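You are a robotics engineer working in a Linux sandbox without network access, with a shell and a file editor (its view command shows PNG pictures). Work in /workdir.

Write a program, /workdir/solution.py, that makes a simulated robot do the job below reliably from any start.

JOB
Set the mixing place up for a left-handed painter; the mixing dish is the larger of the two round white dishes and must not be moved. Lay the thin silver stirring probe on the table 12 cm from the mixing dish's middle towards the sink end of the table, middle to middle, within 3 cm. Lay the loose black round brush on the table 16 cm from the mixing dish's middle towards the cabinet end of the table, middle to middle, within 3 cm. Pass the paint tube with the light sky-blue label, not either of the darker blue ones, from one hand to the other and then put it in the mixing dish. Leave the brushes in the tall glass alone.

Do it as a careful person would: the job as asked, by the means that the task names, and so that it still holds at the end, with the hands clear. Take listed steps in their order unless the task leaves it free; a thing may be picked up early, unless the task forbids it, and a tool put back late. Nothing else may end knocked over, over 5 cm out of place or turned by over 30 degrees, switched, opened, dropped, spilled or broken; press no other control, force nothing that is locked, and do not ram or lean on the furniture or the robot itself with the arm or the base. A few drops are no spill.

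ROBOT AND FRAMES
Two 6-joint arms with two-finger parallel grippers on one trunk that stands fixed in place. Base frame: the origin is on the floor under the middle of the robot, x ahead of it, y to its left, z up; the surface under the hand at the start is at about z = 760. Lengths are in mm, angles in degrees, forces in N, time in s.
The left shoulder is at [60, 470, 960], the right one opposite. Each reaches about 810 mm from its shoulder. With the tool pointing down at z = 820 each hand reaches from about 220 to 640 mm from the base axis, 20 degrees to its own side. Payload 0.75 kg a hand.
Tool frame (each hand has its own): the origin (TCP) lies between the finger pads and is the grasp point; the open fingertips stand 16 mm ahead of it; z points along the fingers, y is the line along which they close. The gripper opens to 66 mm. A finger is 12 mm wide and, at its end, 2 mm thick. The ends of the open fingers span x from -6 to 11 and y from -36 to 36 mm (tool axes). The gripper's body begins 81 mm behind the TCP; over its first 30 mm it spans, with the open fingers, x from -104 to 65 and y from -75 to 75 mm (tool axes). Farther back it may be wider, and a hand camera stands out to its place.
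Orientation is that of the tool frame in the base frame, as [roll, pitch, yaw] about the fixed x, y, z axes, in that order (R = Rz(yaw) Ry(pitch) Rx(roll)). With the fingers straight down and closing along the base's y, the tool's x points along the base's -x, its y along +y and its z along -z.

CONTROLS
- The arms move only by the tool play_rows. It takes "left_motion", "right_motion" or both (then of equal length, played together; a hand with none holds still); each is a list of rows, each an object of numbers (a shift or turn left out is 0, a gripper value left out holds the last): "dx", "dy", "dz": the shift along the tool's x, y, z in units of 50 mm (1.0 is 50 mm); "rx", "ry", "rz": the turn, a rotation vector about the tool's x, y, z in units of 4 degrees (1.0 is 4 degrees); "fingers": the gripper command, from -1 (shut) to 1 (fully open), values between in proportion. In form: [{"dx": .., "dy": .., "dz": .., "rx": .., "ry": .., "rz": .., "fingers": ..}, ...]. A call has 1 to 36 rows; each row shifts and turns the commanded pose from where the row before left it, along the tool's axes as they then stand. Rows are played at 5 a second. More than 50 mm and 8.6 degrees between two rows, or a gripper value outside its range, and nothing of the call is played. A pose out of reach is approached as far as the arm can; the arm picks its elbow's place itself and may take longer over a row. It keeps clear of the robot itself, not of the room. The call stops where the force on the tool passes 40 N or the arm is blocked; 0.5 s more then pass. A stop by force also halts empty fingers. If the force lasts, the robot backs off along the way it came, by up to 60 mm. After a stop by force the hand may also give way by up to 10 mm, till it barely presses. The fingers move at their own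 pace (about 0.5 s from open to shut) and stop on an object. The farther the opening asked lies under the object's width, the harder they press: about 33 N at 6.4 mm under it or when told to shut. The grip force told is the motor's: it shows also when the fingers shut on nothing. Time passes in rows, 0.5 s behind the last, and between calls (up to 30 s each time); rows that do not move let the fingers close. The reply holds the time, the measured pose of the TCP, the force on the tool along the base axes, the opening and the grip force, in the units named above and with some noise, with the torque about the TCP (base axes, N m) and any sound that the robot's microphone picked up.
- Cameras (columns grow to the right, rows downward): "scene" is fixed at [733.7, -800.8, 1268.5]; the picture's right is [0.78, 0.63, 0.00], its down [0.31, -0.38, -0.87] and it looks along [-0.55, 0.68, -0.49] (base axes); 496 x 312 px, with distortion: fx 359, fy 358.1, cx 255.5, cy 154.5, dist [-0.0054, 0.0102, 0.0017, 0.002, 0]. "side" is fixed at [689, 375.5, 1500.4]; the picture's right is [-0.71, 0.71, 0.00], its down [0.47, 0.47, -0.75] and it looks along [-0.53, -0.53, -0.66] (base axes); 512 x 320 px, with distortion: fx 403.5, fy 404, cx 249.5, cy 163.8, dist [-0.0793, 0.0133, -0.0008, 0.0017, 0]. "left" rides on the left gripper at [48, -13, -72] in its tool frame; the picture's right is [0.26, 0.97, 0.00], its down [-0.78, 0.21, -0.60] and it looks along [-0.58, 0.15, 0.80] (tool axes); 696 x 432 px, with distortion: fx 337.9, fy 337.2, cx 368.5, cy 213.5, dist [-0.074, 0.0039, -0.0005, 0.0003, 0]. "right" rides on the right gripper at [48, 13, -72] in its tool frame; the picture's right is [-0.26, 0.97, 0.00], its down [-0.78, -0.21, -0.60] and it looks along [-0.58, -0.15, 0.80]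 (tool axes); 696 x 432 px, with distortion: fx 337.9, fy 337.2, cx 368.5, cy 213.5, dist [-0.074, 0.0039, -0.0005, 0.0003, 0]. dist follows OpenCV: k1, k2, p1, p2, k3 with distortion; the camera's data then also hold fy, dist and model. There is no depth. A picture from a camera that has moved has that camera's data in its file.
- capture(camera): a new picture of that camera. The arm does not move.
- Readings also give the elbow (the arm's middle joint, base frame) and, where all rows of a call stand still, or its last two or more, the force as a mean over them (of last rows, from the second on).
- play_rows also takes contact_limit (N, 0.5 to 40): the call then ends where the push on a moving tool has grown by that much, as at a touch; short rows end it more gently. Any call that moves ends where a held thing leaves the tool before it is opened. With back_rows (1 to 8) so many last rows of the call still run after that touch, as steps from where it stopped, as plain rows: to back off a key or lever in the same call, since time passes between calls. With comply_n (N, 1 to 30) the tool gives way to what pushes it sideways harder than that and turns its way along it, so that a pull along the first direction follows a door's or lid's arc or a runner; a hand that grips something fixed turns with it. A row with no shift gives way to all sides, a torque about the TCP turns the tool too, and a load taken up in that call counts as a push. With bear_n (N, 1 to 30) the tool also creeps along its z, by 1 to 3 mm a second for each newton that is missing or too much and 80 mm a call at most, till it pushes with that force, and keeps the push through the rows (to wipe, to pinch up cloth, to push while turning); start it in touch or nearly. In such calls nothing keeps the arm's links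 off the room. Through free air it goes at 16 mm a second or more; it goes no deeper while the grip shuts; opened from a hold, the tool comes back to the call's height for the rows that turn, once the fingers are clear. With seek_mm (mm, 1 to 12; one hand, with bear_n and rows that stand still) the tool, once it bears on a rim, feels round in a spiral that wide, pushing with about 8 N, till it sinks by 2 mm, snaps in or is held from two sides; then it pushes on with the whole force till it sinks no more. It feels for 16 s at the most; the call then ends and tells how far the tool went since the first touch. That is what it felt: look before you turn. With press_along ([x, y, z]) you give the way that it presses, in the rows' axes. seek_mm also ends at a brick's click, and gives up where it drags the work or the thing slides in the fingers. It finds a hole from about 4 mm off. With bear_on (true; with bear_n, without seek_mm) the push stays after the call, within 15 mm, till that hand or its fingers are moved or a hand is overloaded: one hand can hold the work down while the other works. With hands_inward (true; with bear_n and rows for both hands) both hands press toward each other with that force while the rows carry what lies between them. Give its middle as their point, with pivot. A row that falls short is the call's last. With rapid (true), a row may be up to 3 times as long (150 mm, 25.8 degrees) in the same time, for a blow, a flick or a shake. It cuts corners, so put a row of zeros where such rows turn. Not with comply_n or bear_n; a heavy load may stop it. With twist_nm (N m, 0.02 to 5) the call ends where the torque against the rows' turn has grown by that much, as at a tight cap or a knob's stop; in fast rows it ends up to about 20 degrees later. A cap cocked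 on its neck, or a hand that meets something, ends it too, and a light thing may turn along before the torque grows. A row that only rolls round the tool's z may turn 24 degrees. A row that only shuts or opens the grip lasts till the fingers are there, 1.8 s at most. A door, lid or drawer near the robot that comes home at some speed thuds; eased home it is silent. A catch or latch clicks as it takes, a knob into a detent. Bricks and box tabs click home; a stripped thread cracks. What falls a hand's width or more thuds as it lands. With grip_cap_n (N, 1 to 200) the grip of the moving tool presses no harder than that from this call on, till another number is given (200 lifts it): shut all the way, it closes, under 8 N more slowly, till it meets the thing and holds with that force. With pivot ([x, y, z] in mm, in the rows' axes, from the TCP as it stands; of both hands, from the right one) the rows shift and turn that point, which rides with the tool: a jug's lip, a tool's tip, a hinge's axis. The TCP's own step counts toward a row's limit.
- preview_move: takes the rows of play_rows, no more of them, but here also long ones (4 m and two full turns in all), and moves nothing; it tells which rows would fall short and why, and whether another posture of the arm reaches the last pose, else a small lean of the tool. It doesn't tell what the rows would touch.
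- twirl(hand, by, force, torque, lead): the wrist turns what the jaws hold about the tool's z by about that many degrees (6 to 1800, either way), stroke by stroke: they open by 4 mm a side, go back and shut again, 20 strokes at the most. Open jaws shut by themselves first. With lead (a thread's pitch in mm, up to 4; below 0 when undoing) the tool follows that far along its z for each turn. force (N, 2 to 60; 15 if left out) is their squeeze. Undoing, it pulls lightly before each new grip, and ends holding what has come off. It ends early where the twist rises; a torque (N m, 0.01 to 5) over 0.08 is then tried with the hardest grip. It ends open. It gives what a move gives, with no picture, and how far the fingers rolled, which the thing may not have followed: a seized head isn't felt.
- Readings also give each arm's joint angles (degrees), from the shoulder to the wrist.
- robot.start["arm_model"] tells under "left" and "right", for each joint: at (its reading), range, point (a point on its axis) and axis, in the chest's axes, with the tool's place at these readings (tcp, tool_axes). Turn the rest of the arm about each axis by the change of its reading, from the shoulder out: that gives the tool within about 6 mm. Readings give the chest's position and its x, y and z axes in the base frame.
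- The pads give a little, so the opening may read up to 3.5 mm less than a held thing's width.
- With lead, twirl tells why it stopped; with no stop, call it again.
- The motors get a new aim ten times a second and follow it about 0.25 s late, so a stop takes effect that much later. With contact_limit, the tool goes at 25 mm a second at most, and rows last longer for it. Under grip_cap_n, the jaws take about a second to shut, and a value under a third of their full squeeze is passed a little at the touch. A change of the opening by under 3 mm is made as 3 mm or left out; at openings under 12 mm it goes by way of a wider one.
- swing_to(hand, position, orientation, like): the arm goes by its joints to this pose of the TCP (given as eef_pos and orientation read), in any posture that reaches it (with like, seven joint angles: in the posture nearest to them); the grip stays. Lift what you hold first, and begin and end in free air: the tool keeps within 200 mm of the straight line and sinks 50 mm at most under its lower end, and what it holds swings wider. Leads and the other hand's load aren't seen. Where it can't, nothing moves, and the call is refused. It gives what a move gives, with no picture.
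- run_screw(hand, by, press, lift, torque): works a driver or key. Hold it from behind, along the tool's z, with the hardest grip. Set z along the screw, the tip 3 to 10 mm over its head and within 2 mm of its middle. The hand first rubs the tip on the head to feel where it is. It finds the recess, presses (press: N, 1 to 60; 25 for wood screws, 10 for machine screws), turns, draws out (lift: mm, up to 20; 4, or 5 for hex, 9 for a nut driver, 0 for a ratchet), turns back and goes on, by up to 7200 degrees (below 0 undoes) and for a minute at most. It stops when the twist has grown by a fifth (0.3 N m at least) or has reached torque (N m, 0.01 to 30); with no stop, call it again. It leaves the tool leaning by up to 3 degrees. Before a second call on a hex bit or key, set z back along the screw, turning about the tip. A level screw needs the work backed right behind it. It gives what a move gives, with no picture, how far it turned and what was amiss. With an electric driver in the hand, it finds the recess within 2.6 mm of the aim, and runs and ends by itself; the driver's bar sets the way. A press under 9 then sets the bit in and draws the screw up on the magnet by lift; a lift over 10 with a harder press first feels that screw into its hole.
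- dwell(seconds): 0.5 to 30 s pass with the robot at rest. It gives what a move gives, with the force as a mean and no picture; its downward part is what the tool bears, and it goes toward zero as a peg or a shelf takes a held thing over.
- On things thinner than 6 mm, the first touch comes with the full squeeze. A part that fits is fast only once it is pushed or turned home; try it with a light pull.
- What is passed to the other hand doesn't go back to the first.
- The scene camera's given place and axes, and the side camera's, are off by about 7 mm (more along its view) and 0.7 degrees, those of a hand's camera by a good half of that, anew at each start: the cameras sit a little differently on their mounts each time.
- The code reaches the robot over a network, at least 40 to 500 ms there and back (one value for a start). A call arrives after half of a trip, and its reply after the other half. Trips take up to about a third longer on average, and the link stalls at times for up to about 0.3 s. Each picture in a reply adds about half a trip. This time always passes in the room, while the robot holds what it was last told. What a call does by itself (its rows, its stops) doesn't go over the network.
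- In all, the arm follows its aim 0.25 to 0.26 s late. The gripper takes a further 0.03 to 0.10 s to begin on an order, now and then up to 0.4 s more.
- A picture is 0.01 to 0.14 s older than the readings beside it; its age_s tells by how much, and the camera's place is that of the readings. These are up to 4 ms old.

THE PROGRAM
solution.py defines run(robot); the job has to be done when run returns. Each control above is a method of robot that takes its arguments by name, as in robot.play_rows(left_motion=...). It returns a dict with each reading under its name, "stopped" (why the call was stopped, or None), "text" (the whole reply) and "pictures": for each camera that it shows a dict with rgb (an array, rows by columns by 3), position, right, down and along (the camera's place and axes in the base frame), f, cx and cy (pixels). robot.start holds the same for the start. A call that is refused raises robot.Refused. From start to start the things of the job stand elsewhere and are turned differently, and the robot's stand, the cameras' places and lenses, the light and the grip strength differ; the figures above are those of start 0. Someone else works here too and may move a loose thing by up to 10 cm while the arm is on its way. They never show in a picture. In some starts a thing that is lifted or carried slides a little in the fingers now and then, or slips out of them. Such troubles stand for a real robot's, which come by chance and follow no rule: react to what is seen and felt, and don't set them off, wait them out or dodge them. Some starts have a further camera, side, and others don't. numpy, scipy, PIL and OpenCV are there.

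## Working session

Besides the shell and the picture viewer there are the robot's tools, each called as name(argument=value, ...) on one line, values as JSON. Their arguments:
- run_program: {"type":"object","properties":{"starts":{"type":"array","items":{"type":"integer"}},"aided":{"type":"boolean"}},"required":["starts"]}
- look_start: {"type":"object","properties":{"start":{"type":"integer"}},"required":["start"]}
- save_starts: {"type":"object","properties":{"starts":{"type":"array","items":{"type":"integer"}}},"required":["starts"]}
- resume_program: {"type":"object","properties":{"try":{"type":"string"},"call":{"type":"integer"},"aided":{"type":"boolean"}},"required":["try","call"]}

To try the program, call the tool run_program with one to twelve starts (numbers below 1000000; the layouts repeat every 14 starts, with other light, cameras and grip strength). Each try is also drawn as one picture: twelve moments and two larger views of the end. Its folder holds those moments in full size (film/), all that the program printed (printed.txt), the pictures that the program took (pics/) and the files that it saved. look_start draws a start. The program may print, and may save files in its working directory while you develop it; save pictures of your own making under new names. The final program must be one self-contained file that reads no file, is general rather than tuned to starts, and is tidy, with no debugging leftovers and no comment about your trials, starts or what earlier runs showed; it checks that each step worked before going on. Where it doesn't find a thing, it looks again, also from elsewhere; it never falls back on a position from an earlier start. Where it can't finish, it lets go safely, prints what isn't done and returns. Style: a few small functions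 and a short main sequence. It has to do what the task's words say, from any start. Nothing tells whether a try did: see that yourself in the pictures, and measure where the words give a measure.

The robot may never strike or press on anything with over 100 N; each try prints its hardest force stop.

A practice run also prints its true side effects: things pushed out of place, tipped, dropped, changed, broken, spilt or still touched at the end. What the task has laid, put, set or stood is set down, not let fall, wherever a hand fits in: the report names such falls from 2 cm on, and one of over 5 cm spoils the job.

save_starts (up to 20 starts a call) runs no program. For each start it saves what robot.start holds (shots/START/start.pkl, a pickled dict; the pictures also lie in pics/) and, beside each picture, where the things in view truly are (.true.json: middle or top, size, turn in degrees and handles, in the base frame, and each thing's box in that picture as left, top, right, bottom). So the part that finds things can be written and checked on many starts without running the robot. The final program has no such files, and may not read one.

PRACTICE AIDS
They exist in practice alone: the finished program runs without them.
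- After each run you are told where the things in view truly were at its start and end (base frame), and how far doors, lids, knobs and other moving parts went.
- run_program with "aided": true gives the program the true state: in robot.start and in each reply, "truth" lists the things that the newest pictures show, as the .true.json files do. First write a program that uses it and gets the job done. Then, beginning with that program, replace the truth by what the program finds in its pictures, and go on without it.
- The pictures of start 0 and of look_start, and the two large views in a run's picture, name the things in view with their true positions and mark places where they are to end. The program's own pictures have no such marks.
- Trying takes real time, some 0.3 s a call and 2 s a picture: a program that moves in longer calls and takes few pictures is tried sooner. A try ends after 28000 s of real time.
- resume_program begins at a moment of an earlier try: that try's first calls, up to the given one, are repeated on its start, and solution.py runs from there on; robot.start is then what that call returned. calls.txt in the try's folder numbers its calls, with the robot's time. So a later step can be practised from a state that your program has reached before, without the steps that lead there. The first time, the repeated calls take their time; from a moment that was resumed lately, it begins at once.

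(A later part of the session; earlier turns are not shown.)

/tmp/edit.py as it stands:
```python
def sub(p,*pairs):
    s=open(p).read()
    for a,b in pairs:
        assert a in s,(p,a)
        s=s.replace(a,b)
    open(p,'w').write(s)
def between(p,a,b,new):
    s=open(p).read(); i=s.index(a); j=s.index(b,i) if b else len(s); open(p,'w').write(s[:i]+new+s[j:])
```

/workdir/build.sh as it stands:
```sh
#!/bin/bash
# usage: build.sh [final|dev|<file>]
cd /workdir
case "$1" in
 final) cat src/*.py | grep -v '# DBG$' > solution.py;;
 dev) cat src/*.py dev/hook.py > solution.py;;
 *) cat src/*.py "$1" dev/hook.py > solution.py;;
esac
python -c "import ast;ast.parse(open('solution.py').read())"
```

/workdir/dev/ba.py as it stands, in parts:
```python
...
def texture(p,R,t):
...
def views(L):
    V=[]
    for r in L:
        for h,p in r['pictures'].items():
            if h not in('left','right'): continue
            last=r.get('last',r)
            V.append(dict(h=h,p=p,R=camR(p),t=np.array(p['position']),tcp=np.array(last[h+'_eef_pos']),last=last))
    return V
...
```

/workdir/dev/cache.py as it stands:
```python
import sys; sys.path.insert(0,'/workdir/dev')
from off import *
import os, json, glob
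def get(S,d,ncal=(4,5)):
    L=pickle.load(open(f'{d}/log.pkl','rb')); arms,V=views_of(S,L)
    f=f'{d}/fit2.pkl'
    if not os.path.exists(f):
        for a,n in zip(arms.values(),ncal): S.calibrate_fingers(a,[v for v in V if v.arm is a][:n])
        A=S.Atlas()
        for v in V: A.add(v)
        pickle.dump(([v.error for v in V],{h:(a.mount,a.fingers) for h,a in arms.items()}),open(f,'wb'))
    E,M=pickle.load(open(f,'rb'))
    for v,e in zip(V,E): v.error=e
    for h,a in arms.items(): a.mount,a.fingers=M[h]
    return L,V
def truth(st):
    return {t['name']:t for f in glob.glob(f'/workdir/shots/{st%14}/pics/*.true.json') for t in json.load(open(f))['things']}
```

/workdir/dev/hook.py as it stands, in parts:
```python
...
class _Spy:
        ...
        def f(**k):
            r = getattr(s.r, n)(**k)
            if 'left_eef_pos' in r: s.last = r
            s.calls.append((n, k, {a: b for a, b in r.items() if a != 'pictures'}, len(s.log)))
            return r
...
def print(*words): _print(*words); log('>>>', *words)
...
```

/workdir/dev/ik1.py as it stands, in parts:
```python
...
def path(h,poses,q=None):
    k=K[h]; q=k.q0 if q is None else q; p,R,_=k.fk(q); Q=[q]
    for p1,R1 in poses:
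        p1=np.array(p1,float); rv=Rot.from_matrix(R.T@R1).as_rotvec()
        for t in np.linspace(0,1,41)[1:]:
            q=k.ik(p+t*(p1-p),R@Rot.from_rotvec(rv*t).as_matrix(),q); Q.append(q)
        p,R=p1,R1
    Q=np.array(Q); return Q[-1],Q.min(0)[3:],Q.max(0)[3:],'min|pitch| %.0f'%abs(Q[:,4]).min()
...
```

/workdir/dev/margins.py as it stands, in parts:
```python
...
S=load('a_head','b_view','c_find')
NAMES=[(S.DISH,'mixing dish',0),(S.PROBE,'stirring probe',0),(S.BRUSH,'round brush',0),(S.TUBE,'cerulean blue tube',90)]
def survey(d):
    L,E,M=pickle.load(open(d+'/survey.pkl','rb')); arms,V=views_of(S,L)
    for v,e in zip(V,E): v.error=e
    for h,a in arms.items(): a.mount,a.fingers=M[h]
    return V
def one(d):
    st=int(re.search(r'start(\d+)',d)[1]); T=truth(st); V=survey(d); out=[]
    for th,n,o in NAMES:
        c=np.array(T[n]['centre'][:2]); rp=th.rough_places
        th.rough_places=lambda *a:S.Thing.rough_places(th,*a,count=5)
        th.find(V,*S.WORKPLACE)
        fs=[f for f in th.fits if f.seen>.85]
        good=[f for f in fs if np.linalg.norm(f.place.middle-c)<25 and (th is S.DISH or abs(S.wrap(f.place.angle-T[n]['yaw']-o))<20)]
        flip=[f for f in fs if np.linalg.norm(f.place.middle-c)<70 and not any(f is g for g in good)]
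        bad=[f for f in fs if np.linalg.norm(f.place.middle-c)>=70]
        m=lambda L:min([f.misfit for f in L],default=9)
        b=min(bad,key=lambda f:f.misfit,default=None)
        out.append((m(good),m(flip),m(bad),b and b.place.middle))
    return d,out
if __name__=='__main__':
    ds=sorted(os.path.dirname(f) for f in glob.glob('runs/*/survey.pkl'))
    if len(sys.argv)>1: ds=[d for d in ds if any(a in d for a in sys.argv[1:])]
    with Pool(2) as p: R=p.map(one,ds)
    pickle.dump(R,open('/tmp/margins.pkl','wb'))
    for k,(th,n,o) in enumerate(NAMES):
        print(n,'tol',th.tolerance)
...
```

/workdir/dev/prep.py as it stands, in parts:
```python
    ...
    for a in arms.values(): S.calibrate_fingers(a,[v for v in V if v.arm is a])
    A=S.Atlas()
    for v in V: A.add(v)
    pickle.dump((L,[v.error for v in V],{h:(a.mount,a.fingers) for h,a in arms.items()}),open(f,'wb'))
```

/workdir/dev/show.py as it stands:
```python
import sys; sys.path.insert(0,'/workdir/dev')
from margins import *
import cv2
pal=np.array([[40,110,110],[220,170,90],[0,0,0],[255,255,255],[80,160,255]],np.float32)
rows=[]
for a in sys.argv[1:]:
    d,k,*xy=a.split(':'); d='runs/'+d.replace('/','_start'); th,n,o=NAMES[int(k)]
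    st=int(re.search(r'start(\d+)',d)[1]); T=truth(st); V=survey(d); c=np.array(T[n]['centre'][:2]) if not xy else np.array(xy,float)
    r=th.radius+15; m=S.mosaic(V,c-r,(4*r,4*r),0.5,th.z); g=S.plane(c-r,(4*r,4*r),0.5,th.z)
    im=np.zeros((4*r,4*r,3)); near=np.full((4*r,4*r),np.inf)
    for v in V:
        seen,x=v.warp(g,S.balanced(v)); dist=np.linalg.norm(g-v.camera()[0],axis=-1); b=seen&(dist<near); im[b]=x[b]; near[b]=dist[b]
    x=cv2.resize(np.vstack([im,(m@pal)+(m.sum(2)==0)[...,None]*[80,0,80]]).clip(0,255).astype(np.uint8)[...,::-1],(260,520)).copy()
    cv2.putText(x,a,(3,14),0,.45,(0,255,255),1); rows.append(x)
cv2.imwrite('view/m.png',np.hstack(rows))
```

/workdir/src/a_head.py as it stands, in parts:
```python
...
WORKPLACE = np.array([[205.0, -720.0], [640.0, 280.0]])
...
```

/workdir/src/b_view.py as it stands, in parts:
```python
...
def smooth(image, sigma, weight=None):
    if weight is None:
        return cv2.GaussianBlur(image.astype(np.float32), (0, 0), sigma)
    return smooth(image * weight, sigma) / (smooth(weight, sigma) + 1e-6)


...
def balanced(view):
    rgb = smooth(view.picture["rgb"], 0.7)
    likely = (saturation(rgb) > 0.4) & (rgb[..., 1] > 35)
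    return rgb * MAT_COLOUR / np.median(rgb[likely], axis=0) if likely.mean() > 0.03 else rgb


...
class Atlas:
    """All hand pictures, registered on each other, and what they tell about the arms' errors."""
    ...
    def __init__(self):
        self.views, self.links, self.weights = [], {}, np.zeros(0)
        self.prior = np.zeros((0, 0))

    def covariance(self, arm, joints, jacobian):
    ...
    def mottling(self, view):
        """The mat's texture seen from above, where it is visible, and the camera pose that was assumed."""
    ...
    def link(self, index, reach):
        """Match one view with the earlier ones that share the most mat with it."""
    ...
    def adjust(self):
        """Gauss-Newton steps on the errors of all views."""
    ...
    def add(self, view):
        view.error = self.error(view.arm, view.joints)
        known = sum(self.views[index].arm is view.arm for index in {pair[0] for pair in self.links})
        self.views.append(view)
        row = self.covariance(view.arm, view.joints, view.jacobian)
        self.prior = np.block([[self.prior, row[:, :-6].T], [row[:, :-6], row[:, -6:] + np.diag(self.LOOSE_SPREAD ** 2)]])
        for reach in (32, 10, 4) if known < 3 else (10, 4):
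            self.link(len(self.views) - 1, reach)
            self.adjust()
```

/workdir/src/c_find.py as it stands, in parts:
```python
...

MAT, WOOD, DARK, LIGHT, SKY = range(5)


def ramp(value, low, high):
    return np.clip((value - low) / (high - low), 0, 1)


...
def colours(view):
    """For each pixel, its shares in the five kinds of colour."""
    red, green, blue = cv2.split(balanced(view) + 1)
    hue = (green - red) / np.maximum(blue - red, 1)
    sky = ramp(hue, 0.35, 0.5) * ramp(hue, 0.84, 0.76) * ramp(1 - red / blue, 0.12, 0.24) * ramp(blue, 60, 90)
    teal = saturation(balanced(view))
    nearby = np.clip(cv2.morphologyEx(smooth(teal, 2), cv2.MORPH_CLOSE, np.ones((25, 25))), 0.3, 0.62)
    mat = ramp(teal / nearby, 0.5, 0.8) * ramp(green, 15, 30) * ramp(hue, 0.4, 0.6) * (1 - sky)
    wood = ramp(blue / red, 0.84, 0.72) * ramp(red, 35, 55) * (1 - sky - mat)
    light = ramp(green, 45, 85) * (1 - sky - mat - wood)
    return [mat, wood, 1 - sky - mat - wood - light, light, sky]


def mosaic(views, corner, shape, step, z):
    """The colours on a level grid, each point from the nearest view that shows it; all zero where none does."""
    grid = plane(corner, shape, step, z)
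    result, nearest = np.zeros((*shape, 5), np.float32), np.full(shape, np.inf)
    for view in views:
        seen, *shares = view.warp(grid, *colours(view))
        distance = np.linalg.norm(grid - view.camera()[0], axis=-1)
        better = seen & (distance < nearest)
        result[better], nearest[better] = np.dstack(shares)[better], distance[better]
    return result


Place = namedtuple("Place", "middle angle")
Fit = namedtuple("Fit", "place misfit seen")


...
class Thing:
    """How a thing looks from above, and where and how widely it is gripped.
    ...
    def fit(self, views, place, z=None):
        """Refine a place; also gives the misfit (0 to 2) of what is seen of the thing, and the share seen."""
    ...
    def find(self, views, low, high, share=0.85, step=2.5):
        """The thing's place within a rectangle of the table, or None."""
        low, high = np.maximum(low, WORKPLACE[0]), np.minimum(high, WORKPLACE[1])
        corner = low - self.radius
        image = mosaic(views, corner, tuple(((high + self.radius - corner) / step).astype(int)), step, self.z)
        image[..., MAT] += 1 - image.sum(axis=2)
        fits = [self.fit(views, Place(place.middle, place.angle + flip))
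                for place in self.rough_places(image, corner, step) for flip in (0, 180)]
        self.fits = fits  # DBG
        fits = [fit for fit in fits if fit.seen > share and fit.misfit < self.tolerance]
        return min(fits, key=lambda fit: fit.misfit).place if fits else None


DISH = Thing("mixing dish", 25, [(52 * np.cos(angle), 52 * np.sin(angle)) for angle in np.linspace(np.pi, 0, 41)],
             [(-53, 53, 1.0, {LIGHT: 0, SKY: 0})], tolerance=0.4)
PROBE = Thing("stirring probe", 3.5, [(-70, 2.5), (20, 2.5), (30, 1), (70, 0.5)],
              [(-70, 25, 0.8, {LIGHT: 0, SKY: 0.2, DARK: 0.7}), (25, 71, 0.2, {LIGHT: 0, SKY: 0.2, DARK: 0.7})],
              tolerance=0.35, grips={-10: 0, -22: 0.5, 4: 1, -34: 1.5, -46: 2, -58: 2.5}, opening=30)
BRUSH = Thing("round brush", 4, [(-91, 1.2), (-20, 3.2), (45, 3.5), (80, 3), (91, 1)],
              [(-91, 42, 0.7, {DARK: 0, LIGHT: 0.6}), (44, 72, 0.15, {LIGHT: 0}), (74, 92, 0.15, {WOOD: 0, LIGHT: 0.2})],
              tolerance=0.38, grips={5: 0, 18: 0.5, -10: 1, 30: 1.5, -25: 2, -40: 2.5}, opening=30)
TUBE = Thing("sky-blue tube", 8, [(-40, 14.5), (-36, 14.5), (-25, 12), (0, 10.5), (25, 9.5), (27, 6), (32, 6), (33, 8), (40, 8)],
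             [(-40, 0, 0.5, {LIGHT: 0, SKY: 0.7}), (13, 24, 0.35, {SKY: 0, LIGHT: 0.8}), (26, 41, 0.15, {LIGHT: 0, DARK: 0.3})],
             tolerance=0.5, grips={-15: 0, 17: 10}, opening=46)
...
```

View /workdir/view/m.png

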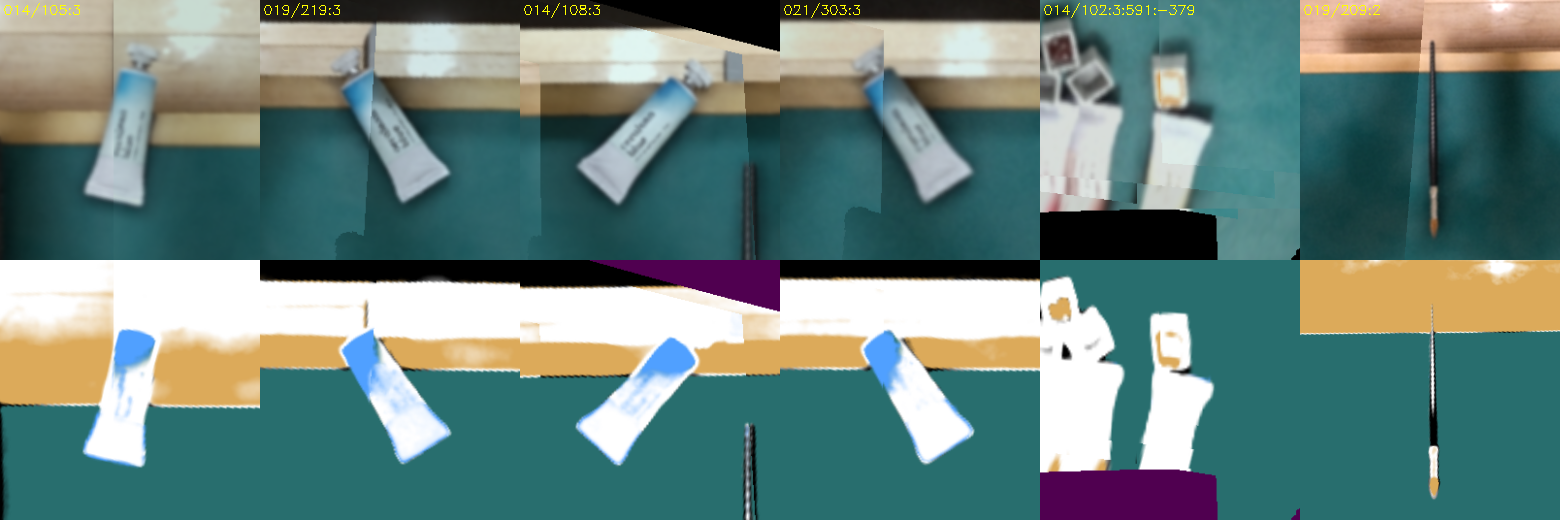

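```bash
cd /workdir && cp -r src src_021 && python - <<'E'
import sys; sys.path.insert(0,'/tmp')
from edit import *
sub('src/b_view.py',
("""        self.prior = np.zeros((0, 0))
""","""        self.prior, self.front = np.zeros((0, 0)), WORKPLACE[0, 0]      # front: the x at which the mat begins
"""),
("""            self.link(len(self.views) - 1, reach)
            self.adjust()
""","""            self.link(len(self.views) - 1, reach)
            self.adjust()
        mat = sum(each.texture.mat.sum(axis=1) for each in self.views)
        self.front = self.GRID[np.argmax(mat > mat.max() / 5), 0, 0]
"""))
sub('src/c_find.py',
("""        result[better], nearest[better] = np.dstack(shares)[better], distance[better]
    return result
""","""        result[better], nearest[better] = np.dstack(shares)[better], distance[better]
    # In front of the mat, glare makes the bare wood and the floor look white.
    glare = result[..., LIGHT] * (grid[..., 0] < views[0].arm.atlas.front)
    result[..., WOOD] += glare
    result[..., LIGHT] -= glare
    return result
"""),
("""        low, high = np.maximum(low, WORKPLACE[0]), np.minimum(high, WORKPLACE[1])
""","""        edge = views[0].arm.atlas.front - BORDER
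        low, high = np.maximum(low, (edge, WORKPLACE[0, 1])), np.minimum(high, WORKPLACE[1])
"""),
("fit.seen > share and fit.misfit < self.tolerance]","fit.seen > share and fit.misfit < self.tolerance and fit.place.middle[0] > edge]"),
("""MAT, WOOD, DARK, LIGHT, SKY = range(5)
""","""MAT, WOOD, DARK, LIGHT, SKY = range(5)
BORDER = 25.0           # bare wood between the table's edge and the mat
"""),
("""[(-70, 25, 0.8, {LIGHT: 0, SKY: 0.2, DARK: 0.7}), (25, 71, 0.2, {LIGHT: 0, SKY: 0.2, DARK: 0.7})],""",
 """[(-70, 25, 0.8, SILVER), (25, 71, 0.2, SILVER)],"""),
("""DISH = Thing(""","""SILVER = {LIGHT: 0, SKY: 0.2, WOOD: 0.6, DARK: 0.7}
DISH = Thing("""),
("(-91, 42, 0.7, {DARK: 0, LIGHT: 0.6}), (44, 72, 0.15, {LIGHT: 0}), (74, 92, 0.15, {WOOD: 0, LIGHT: 0.2})",
 "(-91, 42, 0.65, {DARK: 0, LIGHT: 0.45, SKY: 0.45}), (44, 72, 0.15, SILVER), (74, 92, 0.2, {WOOD: 0, LIGHT: 0.4})"),
("[(-40, 0, 0.5, {LIGHT: 0, SKY: 0.7}), (13, 24, 0.35, {SKY: 0, LIGHT: 0.8}), (26, 41, 0.15, {LIGHT: 0, DARK: 0.3})]",
 "[(-40, 0, 0.45, {LIGHT: 0, WOOD: 0.4, SKY: 0.6}), (13, 24, 0.45, {SKY: 0}), (26, 41, 0.1, {LIGHT: 0, WOOD: 0.3, DARK: 0.3})]"),
)
sub('dev/margins.py',
("    for h,a in arms.items(): a.mount,a.fingers=M[h]\n    return V",
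"""    A=S.Atlas()
    for h,a in arms.items(): a.mount,a.fingers=M[h]; a.atlas=A
    mat=sum(A.mottling(v).mat.sum(axis=1) for v in V); A.front=A.GRID[np.argmax(mat>mat.max()/5),0,0]
    G=float(os.environ.get('GAIN',1))
    if G!=1:
        S.balanced.cache_clear()
        for v in V: v.picture['rgb']=np.clip(v.picture['rgb']*G,0,255).astype(np.uint8)
    return V"""),
("fs=[f for f in th.fits if f.seen>.85]","fs=[f for f in th.fits if f.seen>.85 and f.place.middle[0]>V[0].arm.atlas.front-S.BORDER]"),
("    return d,out","    return d,out+[V[0].arm.atlas.front]"),
("    for k,(th,n,o) in enumerate(NAMES):","    print('front',sorted((int(re.search(r'start(\\d+)',d)[1])%14,int(o[4])) for d,o in R))\n    for k,(th,n,o) in enumerate(NAMES):"))
E
export OMP_NUM_THREADS=1 OPENBLAS_NUM_THREADS=1; time python dev/margins.py
```

```text
front [(0, 214), (0, 214), (0, 214), (1, 222), (1, 222), (1, 224), (1, 224), (1, 224), (2, 222), (2, 224), (2, 224), (2, 224), (3, 274), (3, 274), (3, 274), (3, 274), (3, 276), (4, 220), (4, 220), (4, 222), (4, 222), (5, 276), (5, 278), (5, 278), (5, 278), (6, 224), (6, 224), (6, 226), (6, 226), (6, 226), (6, 228), (7, 270), (7, 272), (7, 272), (7, 272), (7, 272), (7, 272), (8, 232), (8, 232), (8, 232), (8, 234), (8, 234), (8, 234), (9, 218), (9, 218), (9, 220), (9, 220), (9, 222), (9, 222), (10, 222), (10, 222), (10, 224), (10, 224), (11, 226), (11, 228), (11, 228), (11, 230), (12, 220), (12, 220), (12, 222), (12, 222), (12, 222), (13, 276), (13, 276), (13, 276), (13, 278), (13, 278)]
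mixing dish tol 0.4
  true worst  [('013/31', 0.24), ('014/101', 0.23), ('020/125', 0.23), ('019/217', 0.22), ('020/115', 0.22), ('010/29', 0.22), ('021/309', 0.21), ('014/111', 0.21)] median 0.12
  flip margin [('013/31', 8.76), ('014/101', 8.77), ('020/125', 8.77), ('019/217', 8.78), ('020/115', 8.78)]
  false best  [('013/54', 0.41, [569.0, -412.0]), ('019/253', 0.42, [532.0, -698.0]), ('021/306', 0.42, [563.0, -413.0]), ('021/309', 0.42, [531.0, -701.0]), ('010/29', 0.43, [570.0, -407.0])]
stirring probe tol 0.35
  true worst  [('020/116', 0.16), ('011/42', 0.15), ('011/46', 0.14), ('020/112', 0.14), ('013/47', 0.13), ('021/306', 0.12), ('021/308', 0.12), ('019/217', 0.12)] median 0.08
  flip margin [('021/301', 0.07), ('011/46', 0.08), ('014/102', 0.08), ('011/42', 0.08), ('020/120', 0.08)]
  false best  [('020/125', 0.39, [341.0, -522.0]), ('021/308', 0.39, [608.0, -400.0]), ('020/114', 0.39, [622.0, -397.0]), ('020/112', 0.4, [609.0, -403.0]), ('021/309', 0.4, [619.0, -346.0])]
round brush tol 0.38
  true worst  [('019/209', 0.33), ('013/41', 0.32), ('021/307', 0.32), ('014/111', 0.31), ('020/125', 0.31), ('020/120', 0.27), ('014/108', 0.26), ('021/302', 0.26)] median 0.17
  flip margin [('020/125', 0.05), ('019/209', 0.06), ('014/111', 0.07), ('021/307', 0.09), ('019/217', 0.1)]
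  false best  [('020/112', 0.77, [240.0, -679.0]), ('011/42', 0.77, [241.0, -689.0]), ('021/308', 0.77, [240.0, -686.0]), ('010/37', 0.77, [244.0, -733.0]), ('014/110', 0.77, [245.0, -685.0])]
cerulean blue tube tol 0.5
  true worst  [('020/112', 0.38), ('011/53', 0.35), ('011/42', 0.34), ('021/307', 0.34), ('019/253', 0.3), ('019/244', 0.29), ('019/217', 0.26), ('021/301', 0.25)] median 0.12
  flip margin [('011/51', 0.2), ('019/219', 0.2), ('014/107', 0.21), ('021/303', 0.21), ('019/275', 0.22)]
  false best  [('014/110', 0.73, [203.0, -644.0]), ('021/306', 0.79, [215.0, -650.0]), ('014/107', 0.79, [214.0, -698.0]), ('020/113', 0.79, [218.0, -694.0]), ('010/37', 0.79, [214.0, -665.0])]
real	7m54.812s
user	14m30.056s
sys	0m4.585s
```

```bash
cd /workdir && python - <<'E'
import sys; sys.path.insert(0,'/tmp')
from edit import *
sub('dev/margins.py',
("        fs=[f for f in th.fits if","""        for th2,n2,o2 in NAMES[1:3]:
            if th2 is not th and th in (S.PROBE,S.BRUSH):
                th.fits+=[th.fit(V,S.Place(np.array(T[n2]['centre'][:2])+[dx,0],T[n2]['yaw']+fl)) for fl in(0,180) for dx in(-15,15)]
        fs=[f for f in th.fits if"""),
("    if len(sys.argv)>1:","    if 'HALF' in os.environ: ds=[d for d in ds if d[5:8] in('019','021')]+['runs/020_start112','runs/020_start125','runs/011_start53','runs/011_start42']\n    if len(sys.argv)>1:"),
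("    print('front',","    0 and print('front',"))
E
export OMP_NUM_THREADS=1 OPENBLAS_NUM_THREADS=1 HALF=1; GAIN=1.3 python dev/margins.py; echo; GAIN=0.65 python dev/margins.py
```

```text
mixing dish tol 0.4
  true worst  [('020/125', 0.23), ('019/217', 0.23), ('021/309', 0.22), ('021/311', 0.21), ('019/209', 0.21), ('019/102', 0.19), ('021/304', 0.19), ('019/253', 0.18)] median 0.13
  flip margin [('020/125', 8.77), ('019/217', 8.77), ('021/309', 8.78), ('021/311', 8.79), ('019/209', 8.79)]
  false best  [('019/253', 0.42, [532.0, -698.0]), ('021/309', 0.42, [531.0, -700.0]), ('021/306', 0.43, [529.0, -702.0]), ('011/53', 0.44, [577.0, -357.0]), ('019/235', 0.46, [576.0, -356.0])]
stirring probe tol 0.35
  true worst  [('011/42', 0.15), ('020/112', 0.14), ('021/306', 0.12), ('021/308', 0.12), ('019/217', 0.12), ('019/246', 0.11), ('019/235', 0.11), ('021/302', 0.11)] median 0.09
  flip margin [('021/301', 0.07), ('011/42', 0.08), ('019/102', 0.08), ('021/303', 0.08), ('019/217', 0.09)]
  false best  [('019/246', 0.24, [349.0, 236.0]), ('019/244', 0.26, [357.0, 236.0]), ('021/307', 0.27, [278.0, -631.0]), ('019/219', 0.31, [360.0, 231.0]), ('020/125', 0.39, [341.0, -522.0])]
round brush tol 0.38
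  true worst  [('019/209', 0.33), ('021/307', 0.32), ('020/125', 0.31), ('021/302', 0.26), ('021/304', 0.23), ('019/246', 0.23), ('019/253', 0.22), ('019/102', 0.2)] median 0.17
  flip margin [('020/125', 0.05), ('019/209', 0.06), ('021/307', 0.09), ('019/217', 0.1), ('019/203', 0.13)]
  false best  [('020/125', 0.51, [425.0, -257.0]), ('021/303', 0.51, [489.0, -241.0]), ('021/301', 0.52, [450.0, -253.0]), ('019/102', 0.52, [430.0, -274.0]), ('021/304', 0.52, [353.0, -188.0])]
cerulean blue tube tol 0.5
  true worst  [('019/244', 9.0), ('021/307', 9.0), ('021/308', 9.0), ('020/112', 9.0), ('011/42', 9.0), ('011/53', 0.47), ('019/253', 0.45), ('021/304', 0.42)] median 0.26
  flip margin [('019/244', 0.0), ('021/307', 0.0), ('021/308', 0.0), ('020/112', 0.0), ('011/42', 0.0)]
  false best  [('020/112', 0.73, [197.0, -624.0]), ('011/42', 0.73, [198.0, -615.0]), ('021/306', 0.79, [215.0, -650.0]), ('019/253', 0.79, [218.0, -727.0]), ('021/309', 0.79, [218.0, -636.0])]

mixing dish tol 0.4
  true worst  [('020/125', 0.24), ('019/217', 0.23), ('021/309', 0.22), ('021/311', 0.22), ('019/209', 0.21), ('019/102', 0.19), ('019/253', 0.18), ('021/304', 0.18)] median 0.14
  flip margin [('020/125', 8.76), ('019/217', 8.77), ('021/309', 8.78), ('021/311', 8.78), ('019/209', 8.79)]
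  false best  [('019/253', 0.42, [532.0, -699.0]), ('021/306', 0.42, [563.0, -413.0]), ('021/309', 0.42, [531.0, -701.0]), ('011/53', 0.43, [576.0, -356.0]), ('021/304', 0.45, [574.0, -460.0])]
stirring probe tol 0.35
  true worst  [('011/42', 0.17), ('020/112', 0.14), ('019/217', 0.14), ('021/308', 0.13), ('021/306', 0.12), ('019/235', 0.11), ('019/246', 0.11), ('021/302', 0.11)] median 0.09
  flip margin [('021/301', 0.06), ('011/42', 0.08), ('019/217', 0.08), ('021/303', 0.08), ('019/102', 0.08)]
  false best  [('021/308', 0.39, [608.0, -400.0]), ('020/125', 0.4, [341.0, -522.0]), ('020/112', 0.4, [609.0, -403.0]), ('021/309', 0.4, [619.0, -346.0]), ('011/53', 0.4, [570.0, -606.0])]
round brush tol 0.38
  true worst  [('019/209', 0.33), ('021/307', 0.32), ('020/125', 0.31), ('021/302', 0.25), ('021/304', 0.23), ('019/246', 0.23), ('019/253', 0.21), ('019/102', 0.2)] median 0.17
  flip margin [('020/125', 0.06), ('019/209', 0.06), ('021/307', 0.1), ('019/217', 0.1), ('019/203', 0.12)]
  false best  [('020/125', 0.51, [425.0, -257.0]), ('021/303', 0.51, [489.0, -241.0]), ('021/301', 0.52, [450.0, -253.0]), ('021/304', 0.52, [352.0, -188.0]), ('019/102', 0.52, [430.0, -274.0])]
cerulean blue tube tol 0.5
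  true worst  [('020/112', 0.37), ('011/53', 0.36), ('011/42', 0.35), ('021/307', 0.33), ('019/253', 0.29), ('019/244', 0.29), ('019/217', 0.26), ('021/301', 0.25)] median 0.17
  flip margin [('019/219', 0.21), ('021/303', 0.21), ('019/275', 0.22), ('021/304', 0.29), ('011/53', 0.33)]
  false best  [('021/306', 0.79, [215.0, -650.0]), ('019/253', 0.79, [218.0, -727.0]), ('011/42', 0.79, [208.0, -714.0]), ('021/309', 0.79, [218.0, -636.0]), ('020/112', 0.79, [208.0, -643.0])]
```

```bash
cd /workdir && python dev/show.py 020/112:3 011/53:3 021/307:3 019/244:3 021/308:3 019/217:3 && cp view/m.png view/m1.png && GAIN=1.3 python dev/show.py 020/112:3 011/53:3 021/307:3 019/244:3 021/308:3 019/217:3 && python -c "
import cv2,numpy as np
cv2.imwrite('view/m.png',np.vstack([cv2.imread('view/m1.png'),cv2.imread('view/m.png')]))"
```

```text
(no output)
```

View /workdir/view/m.png

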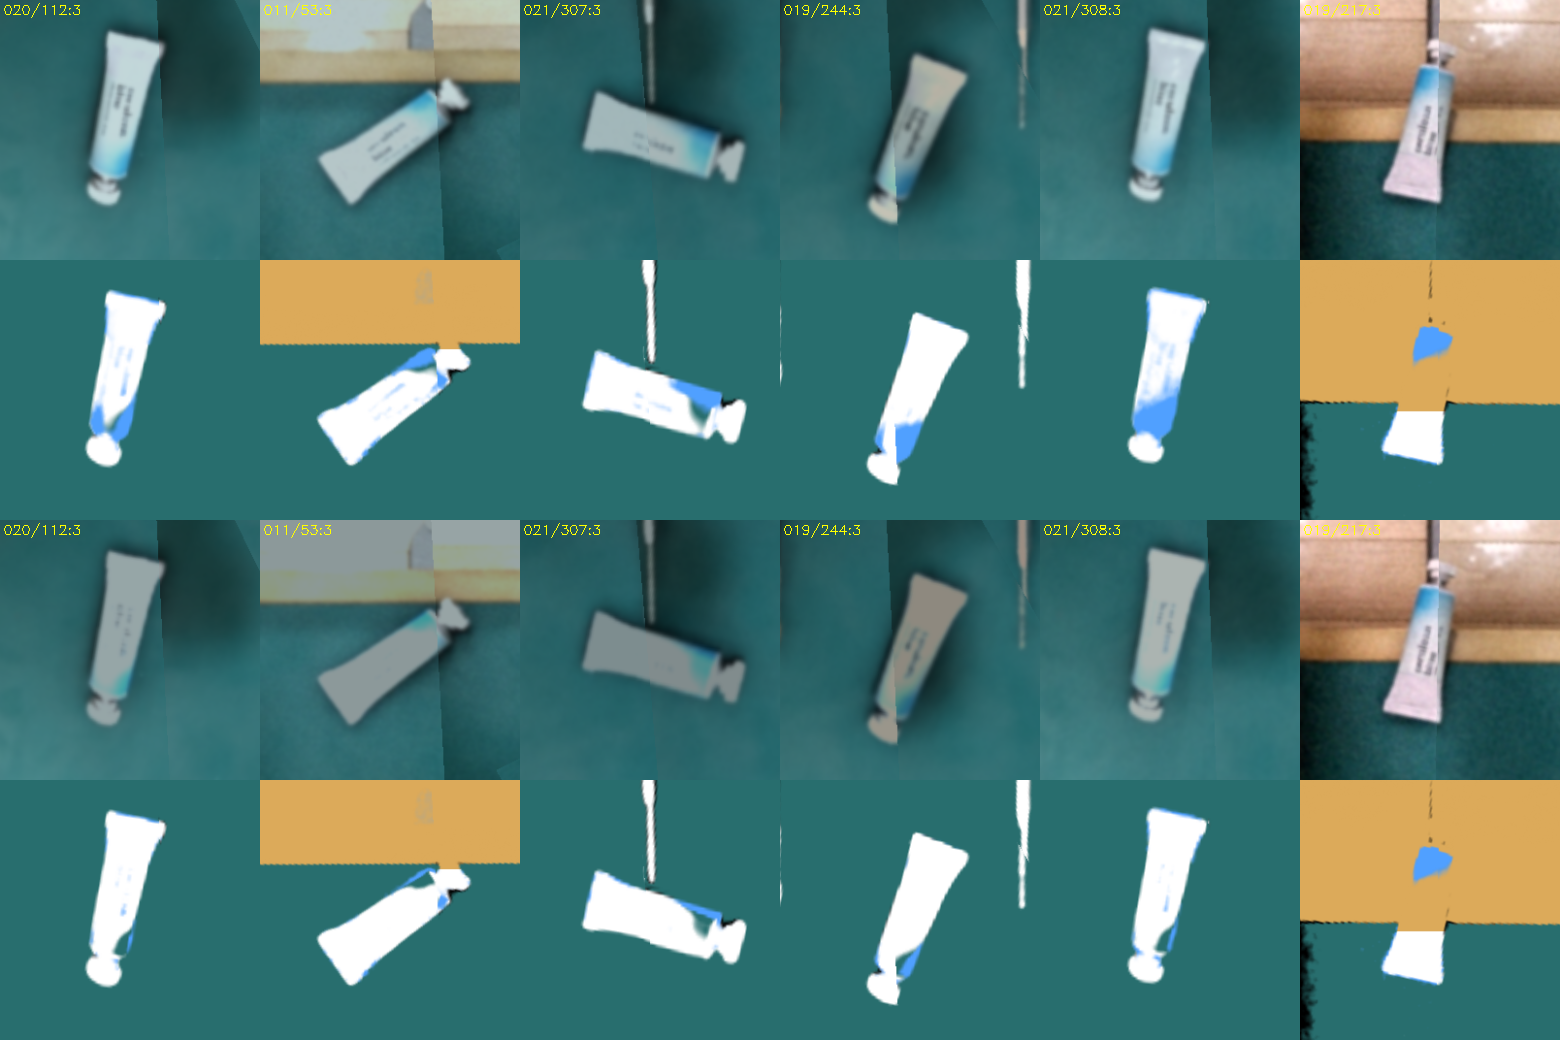

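```bash
cd /workdir && python - <<'E'
import sys; sys.path.insert(0,'/tmp')
from edit import *
sub('src/c_find.py',
("""    sky = ramp(hue, 0.35, 0.5) * ramp(hue, 0.84, 0.76) * ramp(1 - red / blue, 0.12, 0.24) * ramp(blue, 60, 90)
""","""    raw = smooth(view.picture["rgb"], 0.7)
    clipped = ramp(raw[..., 2], 228, 242) * ramp(raw[..., 2] - raw[..., 0], 25, 45)     # overexposed, sky blue turns cyan
    sky = ramp(hue, 0.84, 0.76) * ramp(1 - red / blue, 0.12, 0.24) * ramp(blue, 60, 90)
    sky = ramp(hue, 0.35, 0.5) * np.maximum(sky, clipped)
"""),
("tolerance=0.38,","tolerance=0.45,"),("tolerance=0.35,","tolerance=0.32,"))
E
export OMP_NUM_THREADS=1 OPENBLAS_NUM_THREADS=1 HALF=1; GAIN=1.3 python dev/margins.py; echo; GAIN=1 python dev/margins.py
```

```text
mixing dish tol 0.4
  true worst  [('020/125', 0.23), ('019/217', 0.23), ('021/309', 0.22), ('021/311', 0.21), ('019/209', 0.21), ('019/102', 0.19), ('021/304', 0.19), ('019/253', 0.18)] median 0.13
  flip margin [('020/125', 8.77), ('019/217', 8.77), ('021/309', 8.78), ('021/311', 8.79), ('019/209', 8.79)]
  false best  [('019/253', 0.42, [532.0, -698.0]), ('021/309', 0.42, [531.0, -700.0]), ('021/306', 0.43, [529.0, -702.0]), ('011/53', 0.45, [580.0, -355.0]), ('019/235', 0.46, [576.0, -356.0])]
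stirring probe tol 0.32
  true worst  [('011/42', 0.15), ('020/112', 0.14), ('021/306', 0.12), ('021/308', 0.12), ('019/217', 0.12), ('019/246', 0.11), ('019/235', 0.11), ('021/302', 0.11)] median 0.09
  flip margin [('021/301', 0.07), ('011/42', 0.08), ('019/102', 0.08), ('021/303', 0.08), ('019/217', 0.09)]
  false best  [('019/246', 0.24, [349.0, 236.0]), ('019/244', 0.26, [357.0, 236.0]), ('021/307', 0.27, [278.0, -631.0]), ('019/219', 0.31, [360.0, 231.0]), ('020/125', 0.39, [341.0, -522.0])]
round brush tol 0.45
  true worst  [('019/209', 0.33), ('021/307', 0.32), ('020/125', 0.31), ('021/302', 0.26), ('021/304', 0.23), ('019/246', 0.23), ('019/253', 0.23), ('019/102', 0.2)] median 0.17
  flip margin [('020/125', 0.05), ('019/209', 0.06), ('021/307', 0.09), ('019/217', 0.1), ('019/203', 0.13)]
  false best  [('020/125', 0.51, [425.0, -257.0]), ('021/303', 0.51, [489.0, -241.0]), ('021/301', 0.52, [450.0, -253.0]), ('019/102', 0.52, [430.0, -274.0]), ('021/304', 0.52, [353.0, -188.0])]
cerulean blue tube tol 0.5
  true worst  [('020/112', 0.44), ('011/42', 0.39), ('021/308', 0.33), ('011/53', 0.31), ('019/244', 0.28), ('019/217', 0.27), ('021/300', 0.26), ('021/301', 0.24)] median 0.18
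  flip margin [('019/275', 0.19), ('021/303', 0.22), ('019/219', 0.22), ('021/304', 0.26), ('020/112', 0.31)]
  false best  [('021/306', 0.79, [215.0, -650.0]), ('019/253', 0.79, [218.0, -727.0]), ('011/42', 0.79, [208.0, -715.0]), ('021/309', 0.79, [218.0, -636.0]), ('020/112', 0.79, [208.0, -643.0])]

mixing dish tol 0.4
  true worst  [('020/125', 0.23), ('019/217', 0.22), ('021/309', 0.21), ('021/311', 0.21), ('019/209', 0.21), ('019/102', 0.19), ('019/253', 0.18), ('021/301', 0.17)] median 0.12
  flip margin [('020/125', 8.77), ('019/217', 8.78), ('021/309', 8.79), ('021/311', 8.79), ('019/209', 8.79)]
  false best  [('019/253', 0.42, [532.0, -698.0]), ('021/306', 0.42, [563.0, -413.0]), ('021/309', 0.42, [531.0, -701.0]), ('011/53', 0.44, [576.0, -357.0]), ('021/304', 0.44, [574.0, -460.0])]
stirring probe tol 0.32
  true worst  [('011/42', 0.15), ('020/112', 0.14), ('021/306', 0.12), ('021/308', 0.12), ('019/217', 0.12), ('019/235', 0.12), ('021/302', 0.11), ('019/246', 0.11)] median 0.09
  flip margin [('021/301', 0.07), ('011/42', 0.08), ('019/102', 0.09), ('021/303', 0.09), ('019/217', 0.09)]
  false best  [('020/125', 0.39, [341.0, -522.0]), ('021/308', 0.39, [608.0, -400.0]), ('020/112', 0.4, [609.0, -403.0]), ('021/309', 0.4, [619.0, -346.0]), ('011/53', 0.4, [570.0, -606.0])]
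round brush tol 0.45
  true worst  [('019/209', 0.33), ('021/307', 0.32), ('020/125', 0.31), ('021/302', 0.26), ('021/304', 0.23), ('019/246', 0.23), ('019/253', 0.21), ('019/102', 0.2)] median 0.17
  flip margin [('020/125', 0.05), ('019/209', 0.06), ('021/307', 0.09), ('019/217', 0.1), ('019/203', 0.13)]
  false best  [('020/125', 0.51, [425.0, -257.0]), ('021/303', 0.51, [489.0, -241.0]), ('021/301', 0.52, [449.0, -253.0]), ('021/304', 0.52, [353.0, -188.0]), ('019/102', 0.52, [430.0, -274.0])]
cerulean blue tube tol 0.5
  true worst  [('021/304', 0.26), ('019/217', 0.26), ('021/301', 0.25), ('019/203', 0.24), ('020/112', 0.23), ('021/308', 0.21), ('019/219', 0.2), ('019/244', 0.2)] median 0.13
  flip margin [('021/304', 0.17), ('019/219', 0.2), ('021/303', 0.21), ('019/275', 0.22), ('019/235', 0.35)]
  false best  [('021/306', 0.79, [215.0, -650.0]), ('019/253', 0.79, [218.0, -727.0]), ('011/42', 0.79, [208.0, -715.0]), ('021/309', 0.79, [218.0, -636.0]), ('020/112', 0.79, [208.0, -643.0])]
```

```bash
cd /workdir && ./build.sh dev
```

```text
(no output)
```

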